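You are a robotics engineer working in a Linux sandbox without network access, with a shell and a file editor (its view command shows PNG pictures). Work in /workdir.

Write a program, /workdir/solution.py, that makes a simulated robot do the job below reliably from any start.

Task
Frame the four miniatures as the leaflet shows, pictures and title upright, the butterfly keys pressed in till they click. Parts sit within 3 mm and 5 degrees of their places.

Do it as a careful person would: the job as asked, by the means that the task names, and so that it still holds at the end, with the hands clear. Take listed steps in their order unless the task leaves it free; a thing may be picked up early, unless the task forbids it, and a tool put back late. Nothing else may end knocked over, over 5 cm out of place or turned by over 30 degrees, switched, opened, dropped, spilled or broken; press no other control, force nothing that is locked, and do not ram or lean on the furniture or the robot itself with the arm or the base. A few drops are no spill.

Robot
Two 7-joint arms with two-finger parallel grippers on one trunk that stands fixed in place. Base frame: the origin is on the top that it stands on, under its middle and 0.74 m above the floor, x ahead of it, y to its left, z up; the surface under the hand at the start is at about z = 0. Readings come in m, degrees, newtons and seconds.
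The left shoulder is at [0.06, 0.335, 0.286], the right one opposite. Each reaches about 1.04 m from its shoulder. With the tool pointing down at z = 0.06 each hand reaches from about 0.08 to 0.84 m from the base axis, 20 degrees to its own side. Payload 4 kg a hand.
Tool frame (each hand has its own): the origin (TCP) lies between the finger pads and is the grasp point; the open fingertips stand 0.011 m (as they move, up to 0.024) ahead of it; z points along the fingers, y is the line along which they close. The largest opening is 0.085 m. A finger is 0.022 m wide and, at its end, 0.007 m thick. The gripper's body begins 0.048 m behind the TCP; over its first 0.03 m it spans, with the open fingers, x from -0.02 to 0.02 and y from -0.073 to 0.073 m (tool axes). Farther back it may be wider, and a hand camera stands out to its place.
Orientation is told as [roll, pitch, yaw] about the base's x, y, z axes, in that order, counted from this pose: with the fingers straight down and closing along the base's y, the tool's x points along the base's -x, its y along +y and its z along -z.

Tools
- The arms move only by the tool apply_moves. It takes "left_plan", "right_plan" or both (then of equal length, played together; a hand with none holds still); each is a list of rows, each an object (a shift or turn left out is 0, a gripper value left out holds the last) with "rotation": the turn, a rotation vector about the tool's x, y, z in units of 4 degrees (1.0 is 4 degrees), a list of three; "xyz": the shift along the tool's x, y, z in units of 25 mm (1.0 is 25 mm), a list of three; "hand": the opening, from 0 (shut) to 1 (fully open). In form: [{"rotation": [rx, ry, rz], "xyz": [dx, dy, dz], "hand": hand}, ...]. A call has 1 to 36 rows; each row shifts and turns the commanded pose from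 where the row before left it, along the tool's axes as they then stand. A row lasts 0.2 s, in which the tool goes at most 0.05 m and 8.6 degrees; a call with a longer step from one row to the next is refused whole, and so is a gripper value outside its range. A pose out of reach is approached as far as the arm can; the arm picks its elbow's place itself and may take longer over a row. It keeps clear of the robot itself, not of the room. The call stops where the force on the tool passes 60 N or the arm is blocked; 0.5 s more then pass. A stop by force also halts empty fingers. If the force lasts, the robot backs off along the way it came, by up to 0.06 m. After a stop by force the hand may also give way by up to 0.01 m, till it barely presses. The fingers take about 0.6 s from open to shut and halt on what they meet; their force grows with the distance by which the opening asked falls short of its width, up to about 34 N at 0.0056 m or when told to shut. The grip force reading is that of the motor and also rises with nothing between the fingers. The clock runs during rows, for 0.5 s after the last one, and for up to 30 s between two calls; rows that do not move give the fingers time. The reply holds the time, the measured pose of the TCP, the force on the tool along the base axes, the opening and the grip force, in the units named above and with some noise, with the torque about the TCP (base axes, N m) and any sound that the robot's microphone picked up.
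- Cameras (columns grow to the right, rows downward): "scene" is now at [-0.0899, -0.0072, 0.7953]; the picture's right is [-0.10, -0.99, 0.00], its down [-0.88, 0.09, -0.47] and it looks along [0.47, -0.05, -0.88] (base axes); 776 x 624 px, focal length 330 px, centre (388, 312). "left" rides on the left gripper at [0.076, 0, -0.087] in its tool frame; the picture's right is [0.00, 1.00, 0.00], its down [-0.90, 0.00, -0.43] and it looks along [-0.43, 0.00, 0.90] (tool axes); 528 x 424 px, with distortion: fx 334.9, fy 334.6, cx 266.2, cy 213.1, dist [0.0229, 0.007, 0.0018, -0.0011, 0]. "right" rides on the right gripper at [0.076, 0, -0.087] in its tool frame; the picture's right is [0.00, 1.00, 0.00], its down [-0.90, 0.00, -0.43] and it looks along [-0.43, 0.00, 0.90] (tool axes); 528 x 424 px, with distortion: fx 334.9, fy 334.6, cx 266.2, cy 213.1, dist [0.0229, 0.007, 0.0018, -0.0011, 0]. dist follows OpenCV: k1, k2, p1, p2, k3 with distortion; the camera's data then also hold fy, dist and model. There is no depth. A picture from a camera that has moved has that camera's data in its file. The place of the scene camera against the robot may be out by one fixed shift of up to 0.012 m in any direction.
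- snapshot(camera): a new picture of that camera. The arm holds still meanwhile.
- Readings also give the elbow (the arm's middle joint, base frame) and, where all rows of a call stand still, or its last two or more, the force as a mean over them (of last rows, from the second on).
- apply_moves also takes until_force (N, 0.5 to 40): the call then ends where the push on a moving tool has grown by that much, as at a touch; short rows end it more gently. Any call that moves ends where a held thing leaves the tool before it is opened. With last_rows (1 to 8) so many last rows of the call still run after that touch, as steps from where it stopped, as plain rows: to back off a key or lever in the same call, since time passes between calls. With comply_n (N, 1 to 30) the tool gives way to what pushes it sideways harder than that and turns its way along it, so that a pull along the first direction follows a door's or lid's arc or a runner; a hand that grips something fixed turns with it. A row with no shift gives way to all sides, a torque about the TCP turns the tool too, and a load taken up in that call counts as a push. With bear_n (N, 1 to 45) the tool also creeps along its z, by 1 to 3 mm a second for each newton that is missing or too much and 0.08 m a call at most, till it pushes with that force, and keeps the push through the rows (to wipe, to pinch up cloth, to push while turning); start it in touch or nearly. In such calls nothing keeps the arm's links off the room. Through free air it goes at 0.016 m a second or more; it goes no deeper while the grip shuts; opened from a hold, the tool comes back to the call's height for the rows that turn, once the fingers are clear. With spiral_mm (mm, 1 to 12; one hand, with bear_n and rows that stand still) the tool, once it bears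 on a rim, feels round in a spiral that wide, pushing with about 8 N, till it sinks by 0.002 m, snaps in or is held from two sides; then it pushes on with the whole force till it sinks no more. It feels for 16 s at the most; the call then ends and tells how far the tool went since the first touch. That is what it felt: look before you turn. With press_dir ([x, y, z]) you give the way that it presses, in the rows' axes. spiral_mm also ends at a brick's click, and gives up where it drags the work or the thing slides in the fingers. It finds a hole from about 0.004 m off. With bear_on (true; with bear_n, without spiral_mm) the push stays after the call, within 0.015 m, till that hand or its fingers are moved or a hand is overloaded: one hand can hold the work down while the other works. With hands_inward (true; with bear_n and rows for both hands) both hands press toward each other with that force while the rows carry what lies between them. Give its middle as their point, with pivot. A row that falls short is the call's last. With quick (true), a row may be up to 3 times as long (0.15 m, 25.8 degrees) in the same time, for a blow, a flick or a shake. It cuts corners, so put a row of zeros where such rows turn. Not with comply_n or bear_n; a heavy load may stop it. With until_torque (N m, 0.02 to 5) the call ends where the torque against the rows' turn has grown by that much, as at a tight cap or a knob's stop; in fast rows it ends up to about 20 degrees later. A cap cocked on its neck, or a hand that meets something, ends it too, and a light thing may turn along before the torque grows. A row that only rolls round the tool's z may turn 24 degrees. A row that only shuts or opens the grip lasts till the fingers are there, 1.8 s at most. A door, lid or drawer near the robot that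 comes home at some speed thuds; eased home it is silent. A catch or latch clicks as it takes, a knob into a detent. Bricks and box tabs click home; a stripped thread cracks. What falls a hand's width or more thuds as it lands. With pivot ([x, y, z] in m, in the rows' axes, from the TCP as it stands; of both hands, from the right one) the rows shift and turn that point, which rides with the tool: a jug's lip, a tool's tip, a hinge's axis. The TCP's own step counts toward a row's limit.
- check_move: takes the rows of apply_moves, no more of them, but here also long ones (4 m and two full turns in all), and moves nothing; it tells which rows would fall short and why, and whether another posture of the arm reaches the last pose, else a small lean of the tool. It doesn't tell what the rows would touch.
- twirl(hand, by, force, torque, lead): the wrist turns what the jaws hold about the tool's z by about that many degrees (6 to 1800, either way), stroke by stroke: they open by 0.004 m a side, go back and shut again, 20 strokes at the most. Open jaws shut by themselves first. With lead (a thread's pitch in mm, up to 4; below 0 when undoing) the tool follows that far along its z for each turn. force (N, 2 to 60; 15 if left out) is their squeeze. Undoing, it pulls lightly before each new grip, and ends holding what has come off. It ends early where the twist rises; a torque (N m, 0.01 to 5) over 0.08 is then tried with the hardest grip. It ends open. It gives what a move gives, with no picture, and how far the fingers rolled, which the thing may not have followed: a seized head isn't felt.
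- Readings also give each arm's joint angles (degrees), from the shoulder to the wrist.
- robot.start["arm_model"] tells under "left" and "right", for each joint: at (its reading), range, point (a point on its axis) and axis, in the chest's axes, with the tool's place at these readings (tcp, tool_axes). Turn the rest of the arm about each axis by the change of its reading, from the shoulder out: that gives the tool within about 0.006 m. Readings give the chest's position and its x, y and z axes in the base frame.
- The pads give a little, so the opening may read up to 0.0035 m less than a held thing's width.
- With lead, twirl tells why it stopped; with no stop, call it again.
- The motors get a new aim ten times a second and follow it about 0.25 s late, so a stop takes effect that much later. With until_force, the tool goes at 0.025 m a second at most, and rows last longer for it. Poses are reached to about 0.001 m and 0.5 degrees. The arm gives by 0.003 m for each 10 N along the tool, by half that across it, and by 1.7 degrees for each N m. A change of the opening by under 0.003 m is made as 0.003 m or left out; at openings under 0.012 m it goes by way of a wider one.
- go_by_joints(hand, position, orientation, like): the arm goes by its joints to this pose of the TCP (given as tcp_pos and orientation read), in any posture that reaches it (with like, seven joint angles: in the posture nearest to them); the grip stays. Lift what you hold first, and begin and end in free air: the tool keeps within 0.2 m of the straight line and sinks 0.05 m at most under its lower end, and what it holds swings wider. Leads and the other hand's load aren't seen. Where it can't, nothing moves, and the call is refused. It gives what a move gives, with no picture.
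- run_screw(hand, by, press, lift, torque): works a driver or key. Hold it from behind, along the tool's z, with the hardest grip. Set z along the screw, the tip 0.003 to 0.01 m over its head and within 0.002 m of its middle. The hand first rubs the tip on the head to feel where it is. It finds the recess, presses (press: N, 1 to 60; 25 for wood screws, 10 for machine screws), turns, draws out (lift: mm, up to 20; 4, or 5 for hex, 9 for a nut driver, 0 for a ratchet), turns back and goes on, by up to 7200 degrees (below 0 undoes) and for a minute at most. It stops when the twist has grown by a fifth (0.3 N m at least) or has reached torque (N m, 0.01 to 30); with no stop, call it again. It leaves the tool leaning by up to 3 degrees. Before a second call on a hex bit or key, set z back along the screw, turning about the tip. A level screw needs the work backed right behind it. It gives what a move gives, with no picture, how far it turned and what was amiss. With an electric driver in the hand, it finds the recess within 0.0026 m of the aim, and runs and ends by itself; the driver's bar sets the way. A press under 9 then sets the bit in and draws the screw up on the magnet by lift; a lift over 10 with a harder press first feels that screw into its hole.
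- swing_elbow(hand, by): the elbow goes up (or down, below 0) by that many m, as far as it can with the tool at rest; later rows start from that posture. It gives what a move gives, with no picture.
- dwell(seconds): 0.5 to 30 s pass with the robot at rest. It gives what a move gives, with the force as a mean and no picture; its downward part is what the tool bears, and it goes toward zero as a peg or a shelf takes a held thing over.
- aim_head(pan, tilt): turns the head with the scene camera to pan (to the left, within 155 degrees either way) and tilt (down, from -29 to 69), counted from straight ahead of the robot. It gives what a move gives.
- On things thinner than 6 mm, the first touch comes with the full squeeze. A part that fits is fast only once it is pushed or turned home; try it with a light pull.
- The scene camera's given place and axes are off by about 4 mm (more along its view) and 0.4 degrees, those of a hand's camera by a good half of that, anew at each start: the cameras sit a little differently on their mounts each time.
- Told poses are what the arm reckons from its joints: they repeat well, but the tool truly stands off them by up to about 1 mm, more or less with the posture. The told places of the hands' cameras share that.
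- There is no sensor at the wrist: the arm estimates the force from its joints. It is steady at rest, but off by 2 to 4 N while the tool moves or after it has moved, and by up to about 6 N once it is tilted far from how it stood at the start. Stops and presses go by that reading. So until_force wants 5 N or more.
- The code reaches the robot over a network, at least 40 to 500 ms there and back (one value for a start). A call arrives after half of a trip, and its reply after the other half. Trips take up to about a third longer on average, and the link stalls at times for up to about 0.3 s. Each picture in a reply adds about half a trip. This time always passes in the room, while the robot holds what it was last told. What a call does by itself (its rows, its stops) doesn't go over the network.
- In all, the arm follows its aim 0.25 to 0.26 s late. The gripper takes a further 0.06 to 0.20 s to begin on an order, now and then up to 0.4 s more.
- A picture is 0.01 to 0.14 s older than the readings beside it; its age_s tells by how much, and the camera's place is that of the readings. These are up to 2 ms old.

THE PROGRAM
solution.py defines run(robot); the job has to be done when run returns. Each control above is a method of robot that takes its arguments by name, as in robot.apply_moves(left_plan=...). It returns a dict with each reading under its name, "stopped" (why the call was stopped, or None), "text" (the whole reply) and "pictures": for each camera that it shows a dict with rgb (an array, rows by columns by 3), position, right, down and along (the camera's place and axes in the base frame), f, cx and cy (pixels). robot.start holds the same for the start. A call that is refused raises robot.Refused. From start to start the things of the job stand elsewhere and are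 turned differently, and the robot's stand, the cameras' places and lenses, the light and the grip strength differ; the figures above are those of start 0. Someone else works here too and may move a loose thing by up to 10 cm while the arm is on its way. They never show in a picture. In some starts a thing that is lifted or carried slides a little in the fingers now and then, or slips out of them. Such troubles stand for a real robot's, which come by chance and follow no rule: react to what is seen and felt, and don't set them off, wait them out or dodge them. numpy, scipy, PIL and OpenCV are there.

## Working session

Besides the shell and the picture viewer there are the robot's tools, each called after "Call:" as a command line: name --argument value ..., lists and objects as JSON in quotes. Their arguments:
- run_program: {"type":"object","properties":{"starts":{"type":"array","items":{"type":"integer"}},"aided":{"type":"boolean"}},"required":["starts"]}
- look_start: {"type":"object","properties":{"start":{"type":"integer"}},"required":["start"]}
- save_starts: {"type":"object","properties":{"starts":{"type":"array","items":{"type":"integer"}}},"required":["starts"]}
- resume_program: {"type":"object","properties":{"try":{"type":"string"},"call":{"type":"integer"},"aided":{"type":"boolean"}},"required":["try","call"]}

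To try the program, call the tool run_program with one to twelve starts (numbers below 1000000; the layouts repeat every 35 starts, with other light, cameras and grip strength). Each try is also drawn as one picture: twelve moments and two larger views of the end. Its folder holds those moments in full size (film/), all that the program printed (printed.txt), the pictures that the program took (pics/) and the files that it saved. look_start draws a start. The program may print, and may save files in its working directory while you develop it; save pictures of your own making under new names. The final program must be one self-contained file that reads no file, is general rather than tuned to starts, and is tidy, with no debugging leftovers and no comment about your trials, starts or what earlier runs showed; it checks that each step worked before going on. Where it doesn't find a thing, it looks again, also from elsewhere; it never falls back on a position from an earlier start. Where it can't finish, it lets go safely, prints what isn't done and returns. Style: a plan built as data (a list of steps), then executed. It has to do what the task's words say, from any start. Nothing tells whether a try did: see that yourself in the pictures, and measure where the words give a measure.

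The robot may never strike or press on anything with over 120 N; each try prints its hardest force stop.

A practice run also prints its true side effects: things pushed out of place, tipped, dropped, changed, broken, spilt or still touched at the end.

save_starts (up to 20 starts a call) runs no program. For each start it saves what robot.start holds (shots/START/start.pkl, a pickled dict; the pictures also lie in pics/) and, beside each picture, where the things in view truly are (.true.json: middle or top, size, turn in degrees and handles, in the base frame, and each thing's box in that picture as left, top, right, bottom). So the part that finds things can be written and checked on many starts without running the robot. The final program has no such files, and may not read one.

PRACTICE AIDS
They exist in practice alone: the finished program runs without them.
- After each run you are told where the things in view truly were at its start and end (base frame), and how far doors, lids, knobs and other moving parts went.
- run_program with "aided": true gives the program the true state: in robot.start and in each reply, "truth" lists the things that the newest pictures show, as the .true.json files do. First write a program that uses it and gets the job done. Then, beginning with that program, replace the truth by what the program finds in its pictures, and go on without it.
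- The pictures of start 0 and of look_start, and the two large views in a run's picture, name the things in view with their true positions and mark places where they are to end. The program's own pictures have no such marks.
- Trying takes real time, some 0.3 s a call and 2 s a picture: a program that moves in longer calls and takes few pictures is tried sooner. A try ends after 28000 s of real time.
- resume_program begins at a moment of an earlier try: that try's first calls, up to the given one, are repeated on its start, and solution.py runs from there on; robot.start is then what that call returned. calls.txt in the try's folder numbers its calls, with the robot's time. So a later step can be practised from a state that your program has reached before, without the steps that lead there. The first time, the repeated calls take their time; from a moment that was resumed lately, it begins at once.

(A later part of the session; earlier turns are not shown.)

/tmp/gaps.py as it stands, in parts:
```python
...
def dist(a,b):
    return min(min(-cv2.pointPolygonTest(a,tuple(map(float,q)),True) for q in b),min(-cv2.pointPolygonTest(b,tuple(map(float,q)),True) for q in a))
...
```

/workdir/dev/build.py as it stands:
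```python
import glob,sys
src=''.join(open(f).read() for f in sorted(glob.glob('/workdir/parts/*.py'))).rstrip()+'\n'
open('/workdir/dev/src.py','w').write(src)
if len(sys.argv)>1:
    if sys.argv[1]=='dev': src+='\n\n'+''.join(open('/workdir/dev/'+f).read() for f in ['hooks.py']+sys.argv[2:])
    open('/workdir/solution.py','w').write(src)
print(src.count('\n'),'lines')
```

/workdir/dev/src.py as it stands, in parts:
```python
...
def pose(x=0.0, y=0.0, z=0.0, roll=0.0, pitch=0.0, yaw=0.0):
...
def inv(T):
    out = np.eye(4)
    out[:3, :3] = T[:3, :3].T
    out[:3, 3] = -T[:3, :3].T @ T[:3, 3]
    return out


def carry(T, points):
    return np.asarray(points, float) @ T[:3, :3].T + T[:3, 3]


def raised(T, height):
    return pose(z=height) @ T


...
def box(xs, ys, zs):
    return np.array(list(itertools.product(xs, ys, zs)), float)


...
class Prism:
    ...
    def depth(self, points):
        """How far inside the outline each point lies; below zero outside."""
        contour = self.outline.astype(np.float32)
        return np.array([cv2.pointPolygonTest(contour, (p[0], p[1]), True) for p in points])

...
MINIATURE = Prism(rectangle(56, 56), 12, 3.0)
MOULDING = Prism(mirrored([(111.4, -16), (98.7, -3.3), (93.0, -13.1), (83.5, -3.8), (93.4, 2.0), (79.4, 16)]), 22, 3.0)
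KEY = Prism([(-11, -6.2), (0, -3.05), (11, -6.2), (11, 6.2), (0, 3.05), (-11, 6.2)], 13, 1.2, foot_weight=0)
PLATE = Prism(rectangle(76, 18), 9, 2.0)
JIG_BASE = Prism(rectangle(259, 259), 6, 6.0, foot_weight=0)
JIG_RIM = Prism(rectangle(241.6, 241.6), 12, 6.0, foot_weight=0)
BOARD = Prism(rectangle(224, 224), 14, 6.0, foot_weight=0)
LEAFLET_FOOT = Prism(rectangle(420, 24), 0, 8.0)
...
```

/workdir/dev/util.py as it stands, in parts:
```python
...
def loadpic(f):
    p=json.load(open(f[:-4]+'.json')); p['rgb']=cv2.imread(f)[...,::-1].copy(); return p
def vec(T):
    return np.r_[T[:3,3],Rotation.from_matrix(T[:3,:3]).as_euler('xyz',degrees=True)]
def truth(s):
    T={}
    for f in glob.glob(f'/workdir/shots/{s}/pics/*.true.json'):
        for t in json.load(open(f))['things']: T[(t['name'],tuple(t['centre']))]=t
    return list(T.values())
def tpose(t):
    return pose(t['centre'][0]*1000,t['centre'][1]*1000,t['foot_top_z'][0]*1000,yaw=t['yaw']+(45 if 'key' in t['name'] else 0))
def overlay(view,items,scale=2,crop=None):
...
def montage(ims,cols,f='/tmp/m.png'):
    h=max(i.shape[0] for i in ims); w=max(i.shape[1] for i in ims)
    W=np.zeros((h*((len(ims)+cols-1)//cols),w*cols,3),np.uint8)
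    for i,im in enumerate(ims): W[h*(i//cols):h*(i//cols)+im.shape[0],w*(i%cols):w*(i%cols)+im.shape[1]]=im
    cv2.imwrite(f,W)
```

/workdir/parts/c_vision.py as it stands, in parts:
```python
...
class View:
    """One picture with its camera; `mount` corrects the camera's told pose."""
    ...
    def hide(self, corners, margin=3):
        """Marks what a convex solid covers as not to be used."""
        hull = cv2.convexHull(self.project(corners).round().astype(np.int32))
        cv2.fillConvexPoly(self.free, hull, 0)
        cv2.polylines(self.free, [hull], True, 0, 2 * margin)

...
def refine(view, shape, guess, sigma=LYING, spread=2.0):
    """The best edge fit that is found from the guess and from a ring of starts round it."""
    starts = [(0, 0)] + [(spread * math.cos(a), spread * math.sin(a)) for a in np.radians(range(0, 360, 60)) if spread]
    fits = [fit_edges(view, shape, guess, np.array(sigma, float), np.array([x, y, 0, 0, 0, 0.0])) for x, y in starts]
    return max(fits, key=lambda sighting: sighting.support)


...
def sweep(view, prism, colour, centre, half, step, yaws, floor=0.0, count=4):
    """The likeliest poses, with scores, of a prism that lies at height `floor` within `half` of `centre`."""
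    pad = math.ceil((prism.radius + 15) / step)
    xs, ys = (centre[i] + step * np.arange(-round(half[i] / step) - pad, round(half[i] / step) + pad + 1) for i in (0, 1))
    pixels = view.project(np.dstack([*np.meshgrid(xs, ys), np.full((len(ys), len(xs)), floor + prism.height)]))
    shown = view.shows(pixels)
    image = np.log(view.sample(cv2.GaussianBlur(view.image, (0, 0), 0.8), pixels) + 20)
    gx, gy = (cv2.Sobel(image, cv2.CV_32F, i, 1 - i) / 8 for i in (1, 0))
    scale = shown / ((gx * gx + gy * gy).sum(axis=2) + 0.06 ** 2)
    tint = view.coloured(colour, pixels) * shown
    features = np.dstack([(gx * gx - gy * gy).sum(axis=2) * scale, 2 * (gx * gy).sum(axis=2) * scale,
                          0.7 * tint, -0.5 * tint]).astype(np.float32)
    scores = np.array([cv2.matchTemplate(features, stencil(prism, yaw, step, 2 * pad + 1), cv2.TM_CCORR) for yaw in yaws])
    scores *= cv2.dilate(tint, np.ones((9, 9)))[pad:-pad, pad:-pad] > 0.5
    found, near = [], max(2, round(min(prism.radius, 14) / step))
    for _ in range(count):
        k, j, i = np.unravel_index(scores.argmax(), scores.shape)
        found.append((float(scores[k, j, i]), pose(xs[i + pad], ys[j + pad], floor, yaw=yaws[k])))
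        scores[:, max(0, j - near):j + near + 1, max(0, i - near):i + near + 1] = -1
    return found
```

View /tmp/m.png

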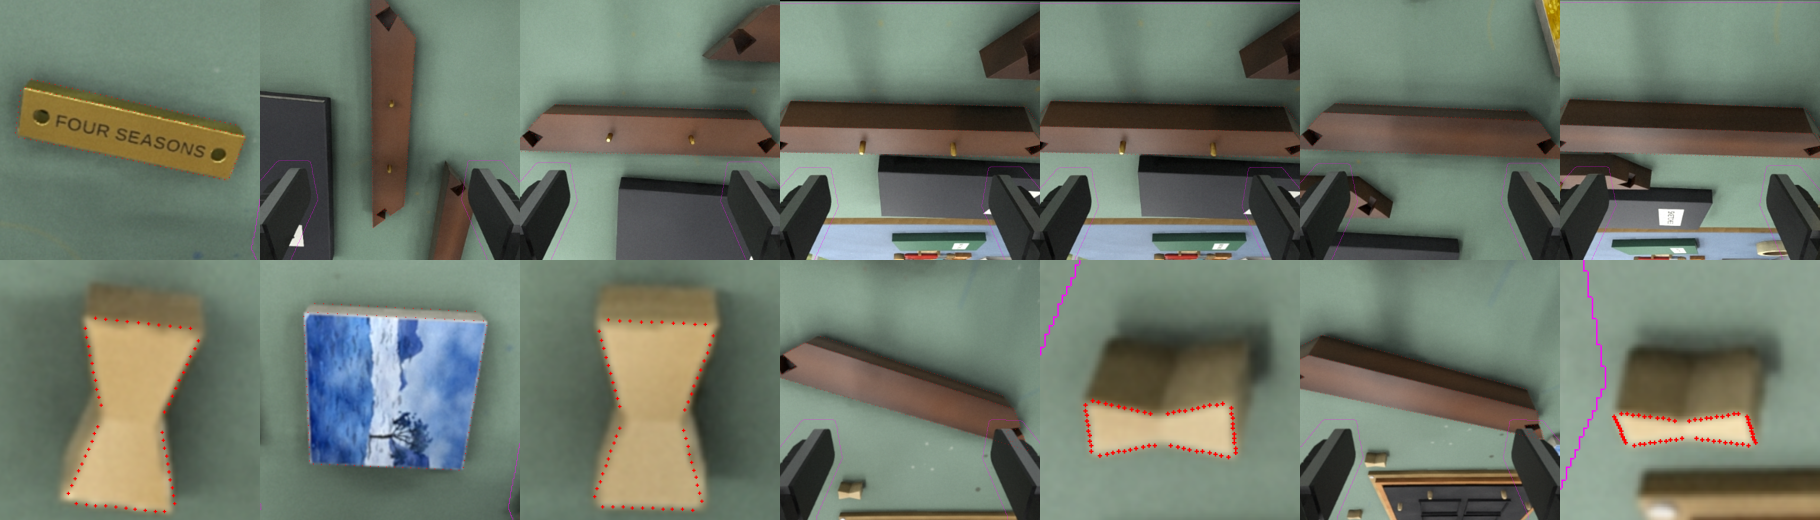

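```bash
cd /workdir; cat > /tmp/t3.py <<'E'
import sys; sys.path.insert(0,'/workdir/dev')
from util import *
K={'moulding':(MOULDING,'dark wood',3,range(0,360,4),4),'key':(KEY,'pale wood',2,range(0,180,30),4),'plate':(PLATE,'brass',2,range(0,180,8),1)}
for c in('green','yellow','red','blue'): K[c]=(MINIATURE,c,3,range(0,90,10),1)
ims=[]
for s in range(20):
    T0=truth(s); v=View(loadpic(f'/workdir/shots/{s}/pics/000_scene.png')); t0=time.time()
    sc,B=sweep(v,BOARD,'black',(350,0),(150,400),4,range(-135,-45,5),count=1)[0]
    B=refine(v,BOARD,B,spread=0).pose
    G=[tpose(t) for t in T0 if 'frame' in t['name']][0]; off=B[:3,3]-G[:3,3]; off[2]=0
    sl,Lf=sweep(v,LEAFLET_FOOT,'paper',B[:2,3]+(240,0),(90,150),3,range(-110,-69,2),count=1)[0]
    tl=[tpose(t) for t in T0 if 'leaf' in t['name']][0]
    out='%d B %.2f %s L %.2f %s |'%(s,sc,off[:2].round(),sl,vec(inv(tl)@Lf)[[0,1,5]].round())
    v.hide(carry(B,JIG_BASE.corners),1); v.hide(carry(Lf,[(x,y,z) for x in(-210,210) for y,z in((-12,0),(130,265))]),1)
    items=[(BOARD,B,(0,0,255)),(LEAFLET_FOOT,Lf,(0,0,255))]
    for k,(sh,col,step,yaws,n) in K.items():
        c=sweep(v,sh,col,(370,B[1,3]),(340,500),step,list(yaws),count=n+(8 if n>1 else 1))
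        Gs=[tpose(t) for t in T0 if k in t['name']]; out+=' '+k[:2]+':'; fp=0; got=set()
        for sc,T in c:
            d=[np.linalg.norm(T[:2,3]-off[:2]-g[:2,3]) for g in Gs]+[999]; i=int(np.argmin(d))
            if d[i]<12 and i not in got:
                got.add(i); out+=' %d'%(sc*100); items.append((sh,T,(0,255,0)))
                if k=='moulding' and abs(vec(inv(Gs[i])@T)[5])>6: out+='y'
            elif (d[i]>(70 if k=='moulding' else 25)) and not fp: fp=1; out+=' (%d)'%(sc*100); items.append((sh,T,(255,0,0)))
        if len(got)<n: out+=' MISS'
    print(out,'%.1f'%(time.time()-t0)); ims.append(overlay(v,items,1)[100:500,100:700])
montage(ims[:12],3); montage(ims[12:],3,'/tmp/m2.png')
E
python3 /tmp/t3.py
```

```text
0 B 1.59 [-19.   9.] L 1.16 [  -8. -103.    0.] | mo: 140 137 128 111 ke: 138 136 135 130 (95) pl: 123 gr: 97 ye: 101 re: 117 bl: 111 (77) 4.1
1 B 1.61 [-2.  4.] L 1.15 [ -1. -86.   0.] | mo: 142 140 134 127 ke: 145 109 103 (93) 60 pl: 129 gr: 109 ye: 113 re: 119 bl: 109 (78) 4.0
2 B 1.62 [-10.   2.] L 1.16 [ -2. -91.   0.] | mo: 147 141 140 135 ke: 139 133 121 119 (88) pl: 137 gr: 100 ye: 116 re: 114 bl: 116 3.9
3 B 1.59 [1. 9.] L 1.16 [-14. -81.   0.] | mo: 140 139 135 MISS ke: 144 128 119 105 (94) pl: 125 gr: 98 ye: 103 re: 112 bl: 121 (75) 3.5
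4 B 1.61 [ 6. -7.] L 1.14 [  4. -75.   0.] | mo: 141 140 140 117 ke: 131 124 115 109 (93) pl: 138 gr: 113 ye: 106 re: 120 bl: 113 (74) 3.6
5 B 1.62 [-1.  8.] L 1.13 [-11. -80.   0.] | mo: 148 141 134 126 ke: 142 128 127 126 (102) pl: 138 gr: 109 ye: 107 re: 125 (71) bl: 131 4.0
6 B 1.60 [  5. -12.] L 1.15 [ 12. -75.   0.] | mo: 148 136 134 114 ke: 142 141 134 134 (95) pl: 121 gr: 101 ye: 105 re: 104 bl: 112 (76) 3.7
7 B 1.59 [-4. -1.] L 1.16 [  4. -88.   0.] | mo: 140 138 134 129 ke: 142 141 125 120 (105) pl: 131 gr: 102 ye: 103 re: 124 bl: 122 (81) 3.7
8 B 1.61 [-1.  7.] L 1.15 [ -6. -80.   0.] | mo: 145 141 138 135 ke: 142 135 132 110 (89) pl: 129 gr: 105 ye: 107 re: 110 bl: 121 (73) 3.7Traceback (most recent call last):
  File "/tmp/t3.py", line 10, in <module>
    G=[tpose(t) for t in T0 if 'frame' in t['name']][0]; off=B[:3,3]-G[:3,3]; off[2]=0
      ~~~~~~~~~~~~~~~~~~~~~~~~~~~~~~~~~~~~~~~~~~~~~~^^^
IndexError: list index out of range
```

View /tmp/m.png

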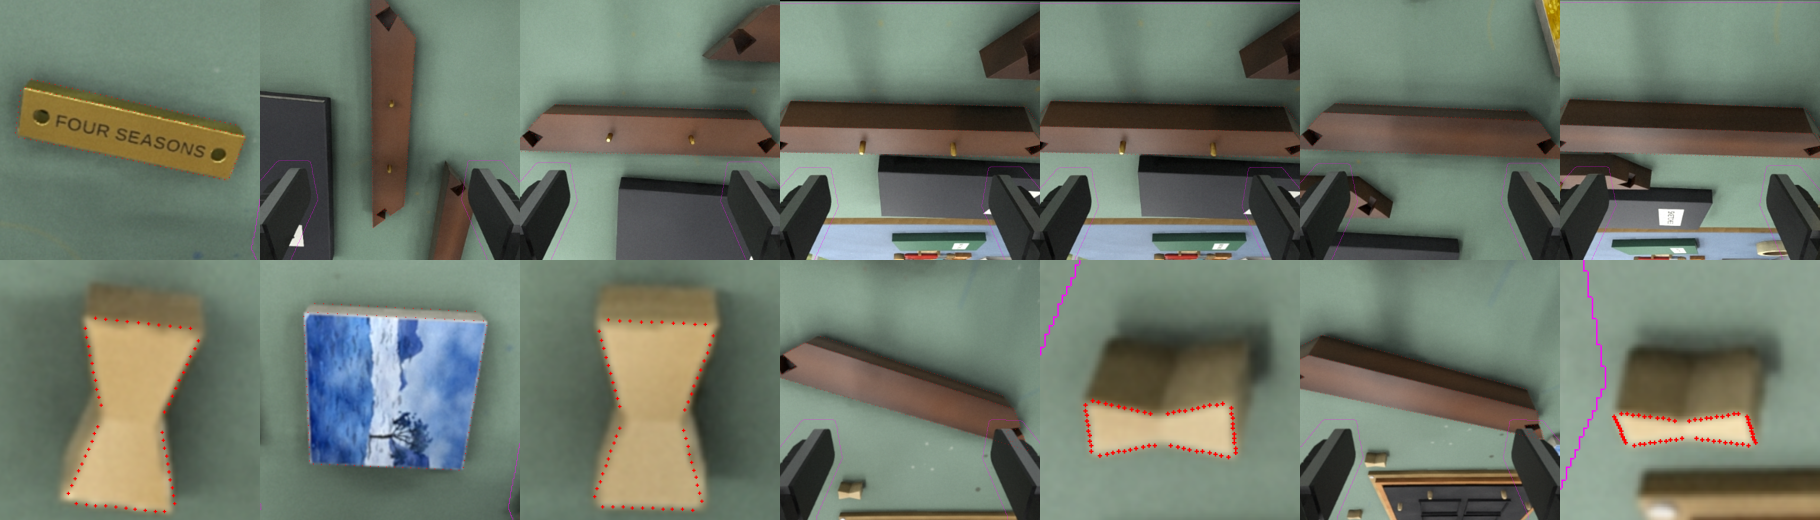

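```bash
cd /workdir; python3 - <<'E'
s=open('parts/c_vision.py').read()
old=s[s.index("    found, near = [], max(2"):s.index("    return found\n")]
new='''    found = []
    for _ in range(count):
        k, j, i = np.unravel_index(scores.argmax(), scores.shape)
        T = pose(xs[i + pad], ys[j + pad], floor, yaw=yaws[k])
        found.append((float(scores[k, j, i]), T))
        taken = np.zeros(scores.shape[1:], np.uint8)
        outline = ((carry(T, prism.corners)[:, :2] - (xs[pad], ys[pad])) / step).round().astype(np.int32)
        cv2.fillConvexPoly(taken, cv2.convexHull(outline), 1)
        scores[:, cv2.dilate(taken, np.ones((3, 3)), iterations=math.ceil(7 / step)) > 0] = -1
'''
open('parts/c_vision.py','w').write(s.replace(old,new))
E
python3 dev/build.py; sed -i "s/G=\[tpose(t) for t in T0 if 'frame' in t\['name'\]\]\[0\]/G=([tpose(t) for t in T0 if 'frame' in t['name']]+[B])[0]/; s/n+(8 if n>1 else 1)/n+2/; s/for s in range(20)/for s in [1,3]+list(range(9,20))/" /tmp/t3.py; python3 /tmp/t3.py
```

```text
360 lines
1 B 1.61 [-2.  4.] L 1.15 [ -1. -86.   0.] | mo: 142 140 134 127 (74) ke: 145 109 103 (93) MISS pl: 129 (42) gr: 109 (16) ye: 113 (20) re: 119 (23) bl: 109 (78) 3.5
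3 B 1.59 [1. 9.] L 1.16 [-14. -81.   0.] | mo: 140 139 135 72 (60) ke: 144 128 119 105 (94) pl: 125 (50) gr: 98 (34) ye: 103 (0) re: 112 (27) bl: 121 (75) 3.5
9 B 1.60 [0. 0.] L 1.15 [ -8. -98.   0.] | mo: 135 134 (73) MISS ke: 143 128 125 (110) MISS pl: (51) MISS gr: (13) MISS ye: (0) MISS re: (34) MISS bl: (25) MISS 3.5
10 B 1.62 [  4. -17.] L 1.16 [ 16. -76.  -1.] | mo: 143 140 138 98 (59) ke: 141 138 130 125 (92) pl: 135 (48) gr: 109 (9) ye: 118 (0) re: 126 (14) bl: 117 (74) 3.6
11 B 1.61 [0. 0.] L 1.14 [ -2. -70.   1.] | mo: 139 139 106y (60) MISS ke: 142 134 130 126 (110) pl: (47) MISS gr: 109 (11) ye: (0) MISS re: (9) MISS bl: 112 (79) 3.6
12 B 1.59 [-11.   8.] L 1.16 [-14. -92.   0.] | mo: 151 142 139 139 (57) ke: 141 126 125 119 (111) pl: 136 (43) gr: 109 (18) ye: 99 (20) re: 103 (28) bl: 128 (74) 3.7
13 B 1.59 [-16.   4.] L 1.16 [  5. -97.  -1.] | mo: 135 133 (60) MISS ke: 138 131 129 128 (95) pl: 127 (47) gr: 96 (11) ye: 95 (0) re: 109 (27) bl: 119 (71) 3.6
14 B 1.61 [24. -0.] L 1.16 [ -6. -54.   0.] | mo: 140 133 129 127 (61) ke: 143 125 124 119 (96) pl: 111 (45) gr: 118 (11) ye: 96 (16) re: 109 (18) bl: 109 (72) 3.7
15 B 1.62 [2. 4.] L 0.85 [ -6. -80.   0.] | mo: 147 143 141 92 (55) ke: 137 130 126 (120) 118 pl: 135 (51) gr: 105 (14) ye: 117 (20) re: 115 (29) bl: 118 (75) 3.8
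16 B 1.60 [-2.  5.] L 0.88 [-11. -83.   0.] | mo: 146 134 111 (54) MISS ke: 147 137 132 128 (96) pl: 133 (44) gr: 107 (12) ye: 105 (0) re: 110 (27) bl: 124 (76) 3.7
17 B 1.58 [-0.  7.] L 1.14 [ -4. -80.  -2.] | mo: 144 141 132 121 (66) ke: 137 133 125 119 (95) pl: 123 (42) gr: 100 (16) ye: 108 (11) re: 106 (12) bl: 120 (22) 3.6
18 B 1.61 [-5.  2.] L 1.14 [  1. -89.   0.] | mo: 140 138 138 80 (55) ke: 142 123 118 (91) MISS pl: 139 (48) gr: 97 (8) ye: 109 (18) re: 115 (19) bl: 111 (83) 3.8
19 B 1.58 [-3.  3.] L 1.14 [  0. -84.   0.] | mo: 142 139 139 133 (57) ke: 138 125 122 109 (94) pl: 127 (41) gr: 96 (14) ye: 101 (0) re: 113 (27) bl: 127 (74) 3.6
```

View /tmp/m.png

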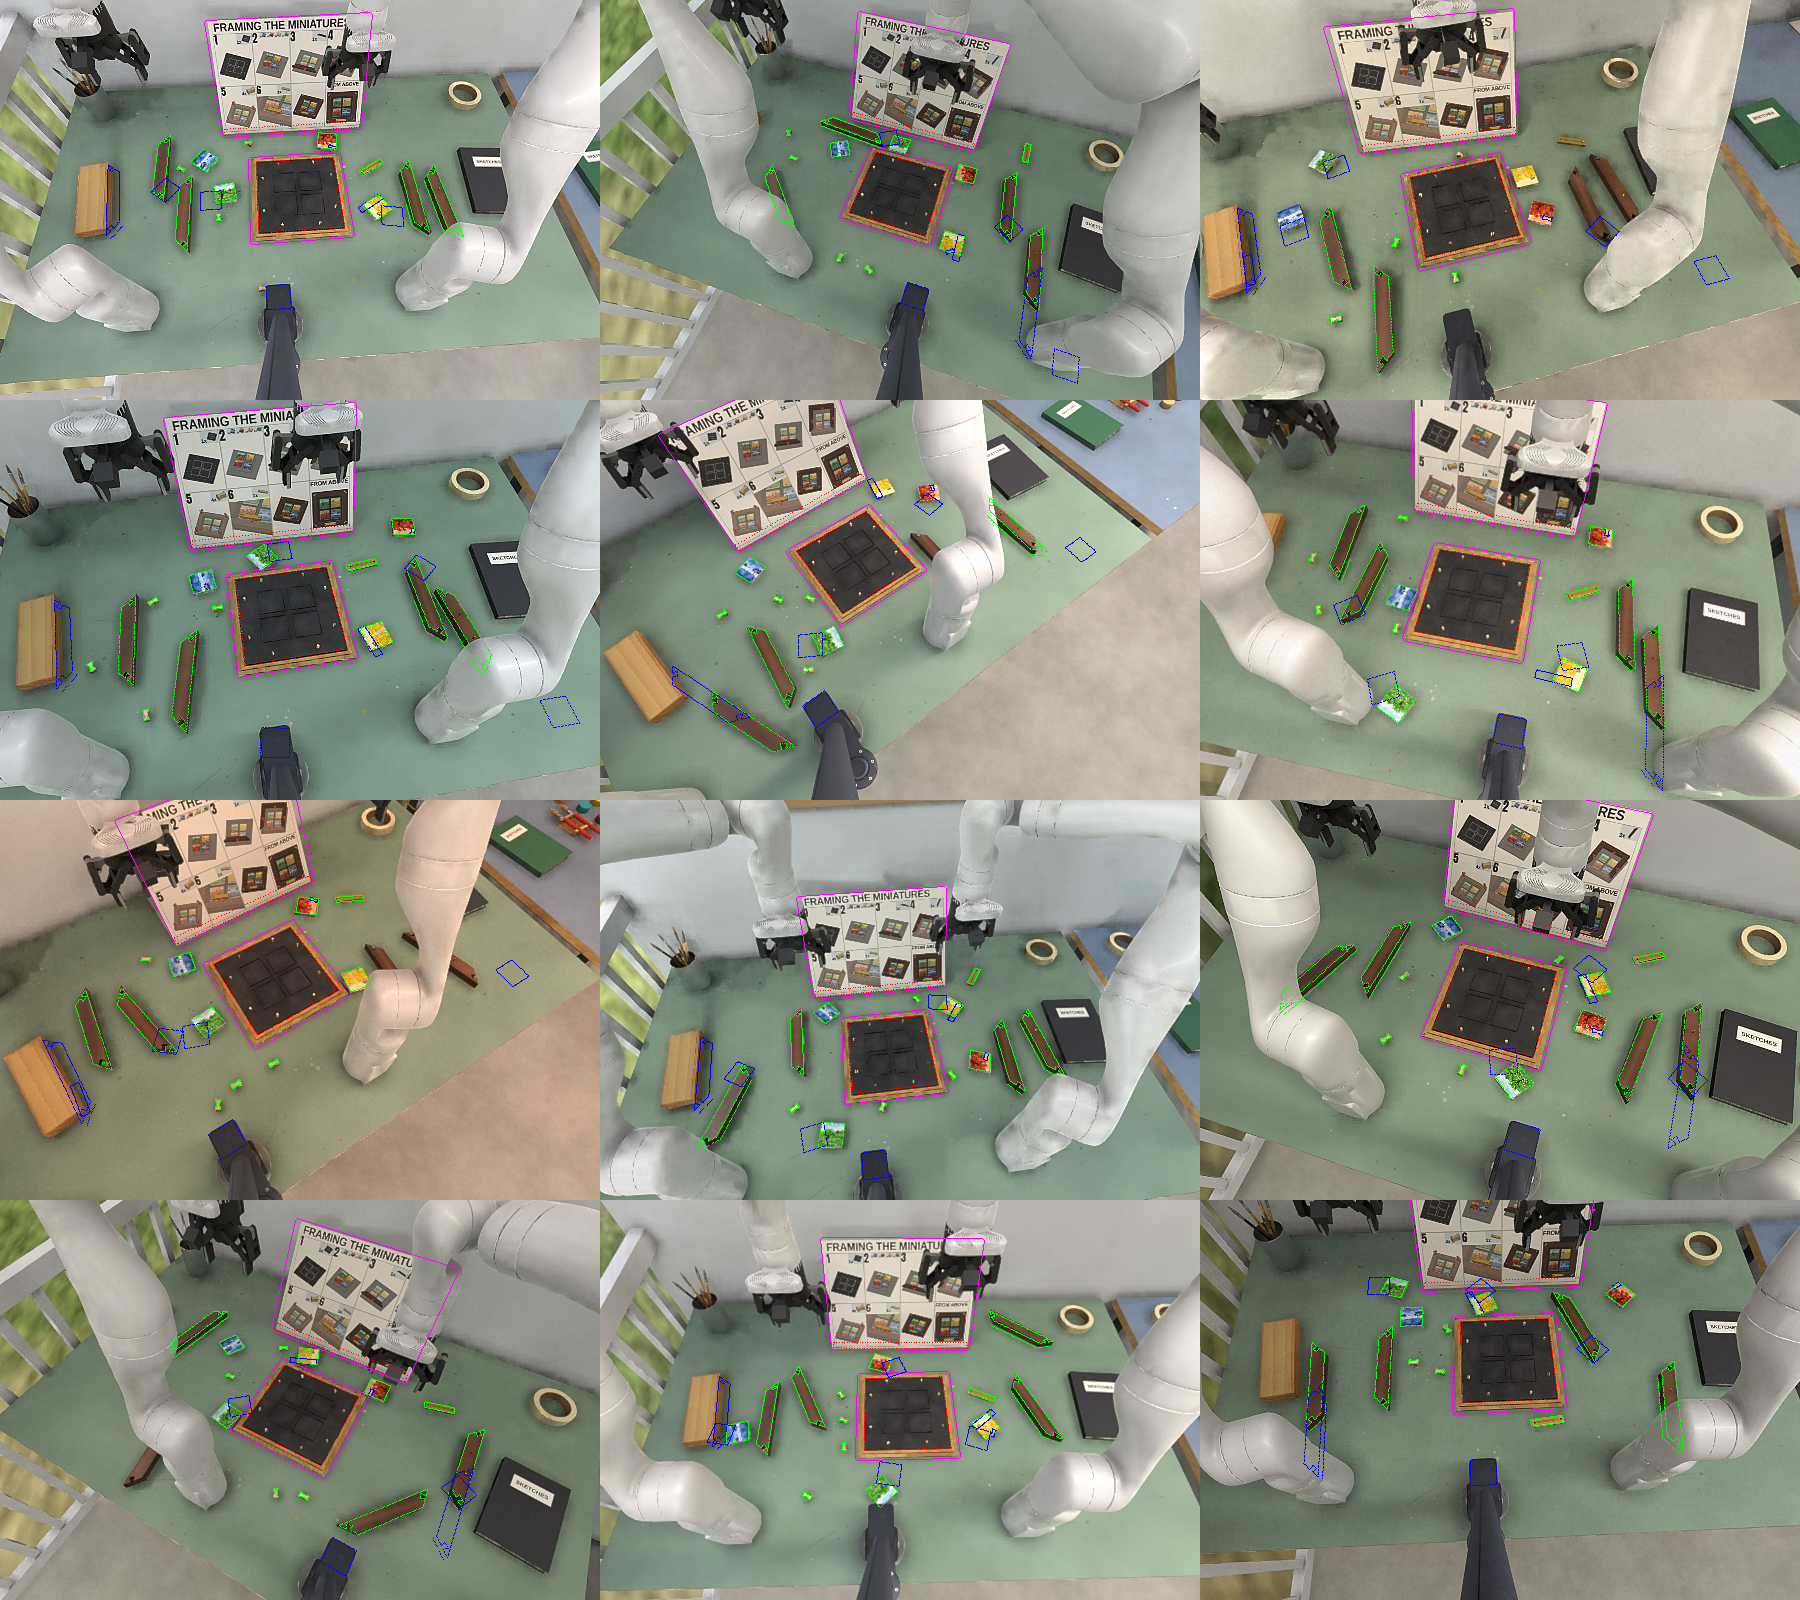

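```bash
cd /workdir; cat > parts/d_arms.py <<'E'
# ---------------------------------------------------------------- the arms

HANDS = ('left', 'right')
SIDE = {'left': 1, 'right': -1}
JOINT_SIGNS = {'left': np.array([-1, 1, 1, 1, 1, 1, 1]), 'right': np.array([1, 1, -1, 1, -1, 1, -1])}
UPPER_ARM, FOREARM, WRIST_TO_TCP = 420.8, 314.4, 309.5
JOINT_LOW = np.array([-165, 5, -165, 10, -165, 8, -165])
JOINT_HIGH = np.array([165, 120, 165, 141, 165, 112, 165])
SWIVELS = (20, 0, 40, -20, 60)
DOWN = pose(pitch=180)
FULL_OPENING = 85.0
SAFE_HEIGHT = 54.0


def other(hand):
    return HANDS[1 - HANDS.index(hand)]


def shoulder(hand):
    return np.array([60.0, 330.0 * SIDE[hand], 286.0])


def fingertip(opening):
    """How far the fingertips stand ahead of the TCP."""
    return float(np.interp(opening, (0, 14, 32, 42, 56, 68, 85), (23.6, 24.1, 23.1, 22.0, 19.6, 16.5, 10.7)))


def finger_solids(opening):
    """The corners of both fingers' pads, backings and links in the tool's frame."""
    tip, inner = fingertip(opening), opening / 2
    return [box((-reach, reach), (side * (inner + near), side * (inner + far)), (back, front))
            for side in (1, -1) for reach, near, far, back, front in
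            ((11, 0, 7, tip - 38, tip), (8, 7, 13, tip - 38, tip - 4), (15, 0, 25, -60, tip - 32), (20, 8, 75, -65, tip - 50))]


def bend(turn, lean):
    return pose(pitch=lean, yaw=turn)[:3, :3]


def arm_at(hand, joints):
    """The elbow's place and the tool's pose at these joint angles."""
    a = joints * JOINT_SIGNS[hand]
    upper = bend(a[0], a[1])
    fore = upper @ bend(a[2], a[3])
    elbow = shoulder(hand) + UPPER_ARM * upper[:, 2]
    T = np.eye(4)
    T[:3, :3] = fore @ bend(a[4], a[5]) @ bend(a[6] + 180, 0)
    T[:3, 3] = elbow + FOREARM * fore[:, 2] + WRIST_TO_TCP * T[:3, 2]
    return elbow, T


def joints_for(hand, T, swivel):
    """The joint angles for a tool pose with the elbow swung outward by `swivel`, or None."""
    reach = T[:3, 3] - WRIST_TO_TCP * T[:3, 2] - shoulder(hand)
    length = np.linalg.norm(reach)
    if not 200 < length < UPPER_ARM + FOREARM:
        return None
    axis = reach / length
    up = np.array([0, 0, 1]) - axis * axis[2]
    up /= np.linalg.norm(up)
    outward = SIDE[hand] * np.array([-axis[1], axis[0], 0]) / np.hypot(axis[0], axis[1])
    ahead = (UPPER_ARM ** 2 - FOREARM ** 2 + length ** 2) / (2 * length)
    swing = math.radians(swivel)
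    elbow = axis * ahead + math.sqrt(UPPER_ARM ** 2 - ahead ** 2) * (up * math.cos(swing) + outward * math.sin(swing))
    angles, axes = [], np.eye(3)
    for link in (elbow, reach - elbow, T[:3, 2]):
        x, y, z = axes.T @ link
        angles += [math.degrees(math.atan2(y, x)), math.degrees(math.atan2(math.hypot(x, y), z))]
        axes = axes @ bend(*angles[-2:])
    x, y, _ = axes.T @ -T[:3, 0]
    joints = np.array(angles + [math.degrees(math.atan2(y, x))]) * JOINT_SIGNS[hand]
    return joints if np.all((joints >= JOINT_LOW) & (joints <= JOINT_HIGH)) else None


def balls_between(a, b, radius):
    count = max(2, math.ceil(math.dist(a, b) / radius) + 1)
    return np.column_stack([np.linspace(a, b, count), np.full(count, radius)])


def moved_balls(T, balls):
    return np.column_stack([carry(T, balls[:, :3]), balls[:, 3]])


def hand_balls(opening):
    """Balls (x, y, z, radius) in the tool's frame that cover the hand, its camera and the wrist."""
    tip, inner = fingertip(opening), opening / 2
    halves = [(0, inner + 5, tip - 10, 12), (0, inner + 9, tip - 34, 17), (0, 42 + inner / 5, -52, 23), (42, 22, -152, 30)]
    return np.array([(x, side * y, z, radius) for x, y, z, radius in halves for side in (1, -1)]
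                    + [(0, 0, -65, 30), (0, 0, -105, 42), (76, 0, -98, 28), (45, 0, -120, 25)]
                    + [(0, 0, z, 47) for z in (-155, -205, -255, -305)])


def arm_balls(hand, elbow, T, tool_balls):
    """Balls round the tool, then round the forearm and the outer part of the upper arm."""
    wrist = T[:3, 3] - WRIST_TO_TCP * T[:3, 2]
    return np.vstack([moved_balls(T, tool_balls), balls_between(wrist, elbow, 50),
                      balls_between(elbow, (elbow + 2 * shoulder(hand)) / 3, 52)])


MAST = np.vstack([balls_between((0, 0, 10), (0, 0, 70), 50), balls_between((-85, 0, 105), (48, 0, 105), 28),
                  balls_between((-10, 0, 115), (-100, 0, 770), 34), [(-95, 0, 800, 70)]])


def base_balls(hand):
    x, y, z = shoulder(hand)
    return np.vstack([balls_between((x, y, 10), (x, y, 220), 50), [(x, y, z, 68)]])


def parked(hand):
    """The pose and joint angles in which an arm waits, high and out at its own side."""
    outward = pose(*shoulder(hand)[:2], yaw=70 * SIDE[hand])
    T = outward @ pose(390, 0, 370, yaw=180) @ DOWN
    return T, joints_for(hand, T, 0)


class Room:
    """What an arm has to keep clear of while the other one waits."""

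    def __init__(self, board, leaflet, waiting=None, pan=0.0):
        self.board, self.leaflet = board, leaflet
        self.robot = {}
        for hand in HANDS:
            idle = other(hand)
            elbow, T = arm_at(idle, parked(idle)[1] if waiting is None else waiting[idle])
            self.robot[hand] = np.vstack([moved_balls(pose(yaw=pan), MAST), base_balls(hand), base_balls(idle),
                                          arm_balls(idle, elbow, T, hand_balls(FULL_OPENING))])

    def clearance(self, hand, joints, tool_balls, shift=0.0):
        elbow, T = arm_at(hand, joints)
        T[:3, 3] += shift
        balls = arm_balls(hand, elbow, T, tool_balls)
        centres, fixed = balls[:, :3], self.robot[hand]
        gaps = [(np.linalg.norm(centres[:, None] - fixed[:, :3], axis=2) - fixed[:, 3]).min(axis=1)]
        x, y, z = carry(inv(self.leaflet), centres).T
        solids = [(abs(x) - 210, 0.47 * z - 0.88 * (y + 12), z - 265)]
        x, y, z = carry(inv(self.board), centres).T
        solids += [(670 - abs(x), z - 270), (530 - abs(x), 270 - y, z - 220), (440 - y,)]  # bench ends, back corners, wall
        gaps += [np.linalg.norm(np.maximum(solid, 0), axis=0) for solid in solids]
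        return (np.min(gaps, axis=0) - balls[:, 3]).min()

    def posture(self, hand, poses, tool_balls):
        """The cost and the joint angles at the first pose of the best way to reach all these poses."""
        best = (math.inf, None)
        for rank, swivel in enumerate(SWIVELS):
            cost, found = 0.5 * rank, []
            for T in poses:
                joints = joints_for(hand, T, swivel) if cost < best[0] else None
                gap = -1 if joints is None else self.clearance(hand, joints, tool_balls)
                if gap < 2:
                    break
                slack = np.minimum(joints - JOINT_LOW, JOINT_HIGH - joints) / (25, 8, 25, 12, 25, 10, 25)
                cost += 4 * max(0, 1 - gap / 25) + 1.5 * np.maximum(0, 1 - slack).sum()
                found.append(joints)
            if len(found) == len(poses) and cost < best[0]:
                best = (cost, found[0])
        return best

    def passable(self, hand, start, goal, tool_balls):
        """Whether the arm can turn its joints evenly from one (pose, joints) to another."""
        (A, from_joints), (B, to_joints) = start, goal
        error = A[:3, 3] - arm_at(hand, from_joints)[1][:3, 3]
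        bottom = [(moved_balls(T, tool_balls) @ (0, 0, 1, -1)).min() for T in (A, B)]
        room = min(12, *(self.clearance(hand, q, tool_balls, e) - 3 for q, e in ((from_joints, error), (to_joints, 0))))
        for share in np.linspace(0, 1, 4 + int(abs(to_joints - from_joints).max() / 8))[1:-1]:
            joints, shift = from_joints + (to_joints - from_joints) * share, error * (1 - share)
            T = pose(*shift) @ arm_at(hand, joints)[1]
            if ((moved_balls(T, tool_balls) @ (0, 0, 1, -1)).min() < min(SAFE_HEIGHT, min(bottom) - 3)
                    or T[2, 3] < min(A[2, 3], B[2, 3]) - 30
                    or math.dist(T[:3, 3], A[:3, 3] + (B[:3, 3] - A[:3, 3]) * share) > 140
                    or self.clearance(hand, joints, tool_balls, shift) < room):
                return False
        return True

    def route(self, hand, start, goal, tool_balls, lift=0, depth=3):
        """The stops (pose, joints) on a free way to the goal, or None; `lift` asks for a detour."""
        if not lift and self.passable(hand, start, goal, tool_balls):
            return [goal]
        middle = (start[1] + goal[1]) / 2
        T = arm_at(hand, middle)[1]
        T[2, 3] = (start[0][2, 3] + goal[0][2, 3]) / 2 + lift
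        inward = (self.board[:3, 3] - T[:3, 3]) * (1, 1, 0)
        tried = 0
        for rise, pull in ((8, 0), (60, 0), (8, 0.4), (140, 0), (60, 0.7), (240, 0), (140, 0.7), (330, 0.3)) if depth else ():
            via = pose(*(inward * pull + (0, 0, rise))) @ T
            options = [q for q in (joints_for(hand, via, swivel) for swivel in SWIVELS)
                       if q is not None and self.clearance(hand, q, tool_balls) > 15]
            if options and tried < 3:
                tried += 1
                stop = (via, min(options, key=lambda q: abs(q - middle).sum()))
                first = self.route(hand, start, stop, tool_balls, 0, depth - 1)
                second = first and self.route(hand, stop, goal, tool_balls, 0, depth - 1)
                if second:
                    return first + second
        return None


E
cat > parts/e_kinds.py <<'E'
# ---------------------------------------------------------------- parts and how to hold them

@dataclass(frozen=True, eq=False)
class Kind:
    name: str
    shape: Prism
    colour: str
    width: float            # between the fingers
    spins: tuple            # turns of the hand about the part in which it can be gripped
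    tips: tuple             # heights of the fingertips above the part's underside, best first
    offsets: tuple          # places along the part at which it can be gripped, best first
    max_tilt: float
    period: int             # the turn after which its outline repeats
    look: tuple             # shift of the tool, in its own axes, from the grip to the look
    hover: tuple            # from the seat to where it is measured: backward, inward, up
    entry: float            # height above the seat at which it first meets the frame
    stop: float = 0.0       # height above the seat at which it is let go
    turns: tuple = (0,)     # turns in which it may sit


MINIATURES = {colour: Kind(f'{colour} miniature', MINIATURE, colour, 56, (0, 90, 180, 270), (5, 7.5), (0, 9, -9), 20,
                           90, (0, 0, -95), (0, 0, 55), 3) for colour in ('green', 'yellow', 'red', 'blue')}
MOULDINGS = Kind('moulding', MOULDING, 'dark wood', 32, (0, 180), (8, 13), (10, 25, 45, -15), 40,
                 360, (15, 0, -130), (15, 50, 48), 10)
KEYS = Kind('butterfly key', KEY, 'pale wood', 22, (90, 270), (6, 7.5), (0,), 20,
            180, (0, 0, -80), (25, 0, 37), 12, stop=6.5, turns=(0, 180))
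TITLE = Kind('title plate', PLATE, 'brass', 18, (0, 180), (2.5,), (0, 14, -14), 20,
             180, (0, 0, -80), (35, 30, 28), 9)
TILT_COST = {0: 0, 10: 2, 20: 4, -10: 5, 30: 6, -20: 9, 40: 10}


@dataclass(eq=False)
class Part:
    """What is believed about a loose part."""
    kind: Kind
    pose: np.ndarray
    pinned: bool = None     # None until a moulding has been seen from near


@dataclass
class Grasp:
    hand: str
    tool: np.ndarray        # the tool's pose in the part's frame
    opening: float          # of the fingers as they come down
    turn: int = 0           # of the part in its seat
    cost: float = math.inf
    joints: np.ndarray = None


def grip_pose(width, spin, tilt, offset, tip):
    """The tool's pose in a part's frame, with the lowest corner of the fingers at height `tip`."""
    height = tip + 11 * abs(math.sin(math.radians(tilt)))
    return pose(yaw=spin) @ pose(-offset, 0, height, pitch=tilt) @ DOWN @ pose(z=-fingertip(width))


def finger_overlap(T, width, opening, obstacles):
    """How deep the fingers at pose T reach into the nearby (prism, pose) obstacles."""
    tip = fingertip(width)
    points = carry(T, np.vstack([box((-11, 0, 11), side * np.array([width / 2 + 1, opening / 2 + 7]), [tip]) for side in (1, -1)]
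                                + [box((-8, 8), (-opening / 2 - 13, opening / 2 + 13), [tip - 4])]))
    worst = 0.0
    for prism, place in obstacles:
        if math.dist(place[:2, 3], T[:2, 3]) < prism.radius + 80:
            local = carry(inv(place), points)
            worst = max(worst, np.minimum(prism.depth(local) + 1.5, prism.height + 1 - local[:, 2]).max())
    return worst


def load_balls(kind, tool):
    """Balls in the tool's frame round a held part."""
    radius = kind.shape.height / 2
    ends = kind.shape.outline[:, 0].max() - radius
    return moved_balls(inv(tool), balls_between((-ends, 0, radius), (ends, 0, radius), radius))


def hover_pose(kind, seat, tool):
    """Where the tool holds a part so that the camera sees both the part and its seat."""
    backward, inward, up = kind.hover
    T = seat @ tool
    ahead = T[:3, 0] * (1, 1, 0)
    return pose(*(-backward * ahead / np.linalg.norm(ahead) + inward * seat[:3, 1] + (0, 0, up))) @ T


def choose_grasp(room, part, seat, obstacles, joints_now, busy):
    """The cheapest grasp with which one hand can take the part and put it at `seat`, or None."""
    kind, options = part.kind, []
    for spin, tilt, (rank, offset) in itertools.product(kind.spins, TILT_COST, enumerate(kind.offsets)):
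        if abs(tilt) <= kind.max_tilt:
            variants = []
            for (place, tip), (narrow, gap) in itertools.product(enumerate(kind.tips), enumerate((13, 7))):
                tool = grip_pose(kind.width, spin, tilt, offset, tip)
                overlap = finger_overlap(part.pose @ tool, kind.width, kind.width + gap, obstacles)
                variants.append((TILT_COST[tilt] + 2 * rank + 1.5 * place + narrow + (10 + 3 * overlap) * (overlap > 0),
                                 tool, kind.width + gap))
            options.append(min(variants, key=lambda variant: variant[0]))
    best = None
    for (base, tool, opening), hand in itertools.product(sorted(options, key=lambda option: option[0]), HANDS):
        cost = base + 2 * (hand != busy)
        if best and cost >= best.cost:
            continue
        grip, balls = part.pose @ tool, hand_balls(opening)
        pick, at_pick = room.posture(hand, [grip @ pose(*kind.look), grip], balls)
        for turn in kind.turns if at_pick is not None else ():
            goal = seat @ pose(yaw=turn)
            place, at_place = room.posture(hand, [hover_pose(kind, goal, tool), goal @ tool], balls)
            if at_place is not None:
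                total = cost + pick + place + (abs(at_pick - joints_now[hand]).max() + abs(at_place - at_pick).max()) / 100
                if not best or total < best.cost:
                    best = Grasp(hand, tool, opening, turn, total, at_pick)
    return best


E
python3 dev/build.py; cat > /tmp/t4.py <<'E'
import sys; sys.path.insert(0,'/workdir/dev')
from util import *
print(parked('left'),parked('right')[1])
seats={'green':[pose(-36,36)],'yellow':[pose(36,36)],'red':[pose(-36,-36)],'blue':[pose(36,-36)],'pinned':[pose(0,-96)],'moulding':[pose(yaw=a)@pose(0,-96) for a in(90,180,270)],'key':[pose(yaw=a)@pose(96.4,96.4,10,yaw=-45) for a in(0,90,180,270)],'plate':[pose(0,-96,22)]}
def kind(n):
    for k in seats:
        if k in n: return k,(MINIATURES[k] if k in MINIATURES else KEYS if k=='key' else TITLE if k=='plate' else MOULDINGS)
    return None,None
for s in range(20):
    T0=truth(s); B=([tpose(t) for t in T0 if 'frame' in t['name']]+[pose(345,-70,0,yaw=-90)])[0]; B[2,3]=0
    if s==9: print('skip',[t['name'] for t in T0]); continue
    Lf=[tpose(t) for t in T0 if 'leaf' in t['name']][0]@pose(0,-85)
    room=Room(raised(B,14),Lf); t0=time.time()
    P=[(kind(t['name'])[0],Part(kind(t['name'])[1],tpose(t))) for t in T0 if kind(t['name'])[0]]
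    out='%d y%d '%(s,B[1,3]); nroute=0; fails=0
    for k,p in P:
        obst=[(JIG_BASE,B),(JIG_RIM,B),(BOARD,B)]+[(q.kind.shape,q.pose) for _,q in P if q is not p]
        r=[]
        for seat in seats[k]:
            seat=raised(B,14)@seat
            g=choose_grasp(room,p,seat,obst,{h:parked(h)[1] for h in HANDS},'left')
            r.append('X' if g is None else '%s%d'%(g.hand[0],g.cost))
            if g:
                h=g.hand; look=p.pose@g.tool@pose(*p.kind.look); hb=hand_balls(g.opening); lb=np.vstack([hb,load_balls(p.kind,g.tool)])
                a=room.route(h,parked(h),(look,g.joints),hb)
                up=raised(p.pose@g.tool,62); hv=hover_pose(p.kind,seat@pose(yaw=g.turn),g.tool)
                q0=room.posture(h,[up],hb)[1]; q1=room.posture(h,[hv,seat@pose(yaw=g.turn)@g.tool],hb)[1]
                b=q0 is not None and room.route(h,(up,q0),(hv,q1),lb)
                r[-1]+=('' if a else '!a')+('' if b else '!b')+(('*%d'%len(b)) if b and len(b)>3 else '')
        out+=' %s:%s'%(k[:2],','.join(r))
    print(out,'%.0fs'%(time.time()-t0),flush=True)
E
python3 /tmp/t4.py
```

```text
668 lines
(array([[  0.34,   0.94,  -0.  , 193.39],
       [  0.94,  -0.34,  -0.  , 696.48],
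       [ -0.  ,   0.  ,  -1.  , 370.  ],
       [  0.  ,   0.  ,   0.  ,   1.  ]]), array([-70.  ,  10.44,   0.  ,  83.27,  -0.  ,  86.29,   0.  ])) [-70.    10.44   0.    83.27  -0.    86.29  -0.  ]
0 y-70  gr:l5 ye:r6 re:l4 bl:l4 pi:r8 mo:l5,l6,l6 mo:r6,r5,r6 mo:r9,r8,r8 pl:l6 ke:l4,l5,l4,l4 ke:l4,l4,l4,l4 ke:r7,r7,r7,l10 ke:l5,l5,l5,l5 3s
1 y-70  gr:l4 ye:l5 re:l6 bl:l5 pi:r9 mo:l5,l6,l6 mo:r7,r7,r8 mo:l4,l5,l4 pl:r7 ke:l4,l4,l4,l4 ke:l12,l11,l12,l11 ke:l5,l5,l5,l5 ke:l6,l6,l5,l6 3s
2 y-70  gr:l5 ye:l5 re:r6!b bl:l4 pi:r7 mo:l5,l6,l6 mo:r7,r7,r8 mo:r7,r8,r8 pl:l7 ke:r7,r7,r6,r10 ke:l5,l5,l4,l5 ke:r6,r7,r6,l8 ke:l6,l5,l4,l5 3s
3 y130  gr:l5 ye:l4 re:l5 bl:l4 pi:l6 mo:l11,l10,X mo:l4,l4,l6 mo:l5,l5,l4 pl:r8 ke:r11,r11,r11,r12 ke:r6,r7,r6,r7 ke:l4,l4,l11,l4 ke:l4,l4,l8,l4 2s
4 y-70  gr:l4 ye:r7 re:l5 bl:l6 pi:r5*4 mo:r6,r7,r8 mo:r7,r7,r7 mo:l5,l6,l5 pl:l5 ke:l6,l6,l6,l6 ke:l4,l4,l4,l4 ke:l4,l4,l4,l4 ke:l4,l4,l4,l4 3s
5 y-70  gr:r7 ye:l4 re:r6 bl:l5 pi:r9 mo:l4,l4,l5 mo:r9,r10,r10 mo:l5,l5,l5 pl:l5 ke:r7,r7,r7,l9 ke:r6,r7,r6,r10 ke:l4,l4,l4,l4 ke:l4,l4,l4,l4 3s
6 y-70  gr:l4 ye:l4 re:r5 bl:l5 pi:r9 mo:l4,l5,l5 mo:r6,r6,r7 mo:r6,r7,r7 pl:r6*4 ke:r6,l6,l6,l6 ke:l6,l6,l5,l6 ke:l4,l4,l5,l4 ke:r7,r7,r6,r10 3s
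7 y-70  gr:l4 ye:r6 re:l7 bl:r8 pi:r6 mo:r6,r7,r7 mo:r12,r12,r12 mo:l5,l6,l5 pl:l6 ke:r11,r11,r11,r14 ke:l4,l4,l4,l4 ke:l7,l6,l7,l6 ke:l5,l5,l5,l5 3s
8 y-70  gr:l5 ye:l7 re:r6 bl:r7 pi:r7 mo:l4,l5,l5 mo:l4,l5,l6 mo:l4,l5,l4 pl:l5 ke:l5,l5,l5,l4 ke:l4,l4,l4,l4 ke:l5,l4,l4,l4 ke:l4*4,l4,l4,l4 3s
skip ['green miniature painting', 'yellow miniature painting', 'red miniature painting', 'blue miniature painting', 'pinned moulding', 'moulding', 'moulding', 'moulding', 'title plate', 'butterfly key', 'butterfly key', 'butterfly key', 'butterfly key', 'shut pencil case', 'brush tin', 'leaflet']
10 y-70  gr:l5 ye:l5 re:r6 bl:l4 pi:r12 mo:r6,r7,r7 mo:r8,r8,r8 mo:l5,l6,l5 pl:r6 ke:l4,l4,l4,l4 ke:l4,l4,l4,l4 ke:r9,r8,r9,r10 ke:r9,r9,r9,r11 3s
11 y-70  gr:l4 ye:r6 re:r6 bl:l15 pi:X mo:l7,r8,l5 mo:r16,r15*4,r15 mo:r6,r7,r8 pl:X ke:l38,l39,l38,l38 ke:l6,l6,l6,l6 ke:l4,l4,l4,l4 ke:l38,l38,l38,l38 3s
12 y130  gr:r12*4 ye:l5 re:l6*4 bl:r7 pi:l6 mo:l5,l5,l5 mo:l4,l4,l6 mo:l4,l5,l5 pl:l6 ke:l5,l6,l9,l6 ke:l11,l10,l11,l10 ke:l4,l4,l9,l4 ke:r7,r6,r6,r6 2s
13 y-270  gr:l4 ye:r15 re:r8 bl:l4 pi:r17 mo:r7,l4,l5 mo:X,r12,r12 mo:r8,l5,l5 pl:r14 ke:l9,l4,l4,l5 ke:r8,l4,l4,l6 ke:r6,l6,l5,l6 ke:r9,l7,l7,l7 3s
14 y-70  gr:r6 ye:r5 re:l5 bl:l4 pi:r8 mo:l4,l5,l5 mo:r9,r9,r10 mo:r9,r8,r7 pl:r6 ke:l4,l4,l5,l4 ke:l7,l7,l7,l6 ke:l4,l5,l4,l4 ke:r6,r6,r7,r10 3s
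15 y130  gr:l6 ye:l5 re:l6 bl:l4 pi:l6 mo:l4,l5,l5 mo:l4,l5,l6 mo:l4,l5,l5 pl:r6 ke:r10,r9,r10,r10 ke:r7,r6,r7,r6 ke:l8,l7,l9,l7 ke:l5,l5,l9,l5 3s
16 y230  gr:r9 ye:l5 re:l6 bl:l6 pi:r7 mo:X,l21,l19 mo:l5,l5,l5 mo:l4,l5,l5 pl:r6 ke:l3,l3,l11,l6 ke:r8,r8,r8,r8 ke:r6,r9,r6,r6 ke:l4,l4,l13,l6 3s
17 y-70  gr:l7 ye:l4 re:l4 bl:l10 pi:r7*4 mo:l4,l4,l5 mo:r6,r6,r6 mo:l5,l6,l5 pl:l5 ke:l4,l4,l4,l4 ke:l5,l5,l5,l5 ke:r7,r7,r6,r10 ke:l4,l4,l4,l4 3s
18 y-70  gr:l4 ye:l5 re:r5 bl:l4 pi:r18*4 mo:l4,l5,l5 mo:l5,l5,l5 mo:l8,l8,l7 pl:l6 ke:l4,l4,l4,l4 ke:l4,l4,l4,l4 ke:l6,l6,l6,l6 3s
19 y-70  gr:l4 ye:l5 re:r6 bl:l5 pi:r7 mo:r6,r7,r8 mo:r7,r6*4,r6*4 mo:l5,l6,l5 pl:l6 ke:r6,r7,r6,l9 ke:l4,l4,l4,l4 ke:r11,r11,r12,r13 ke:l5,l5,l4,l5 3s
```

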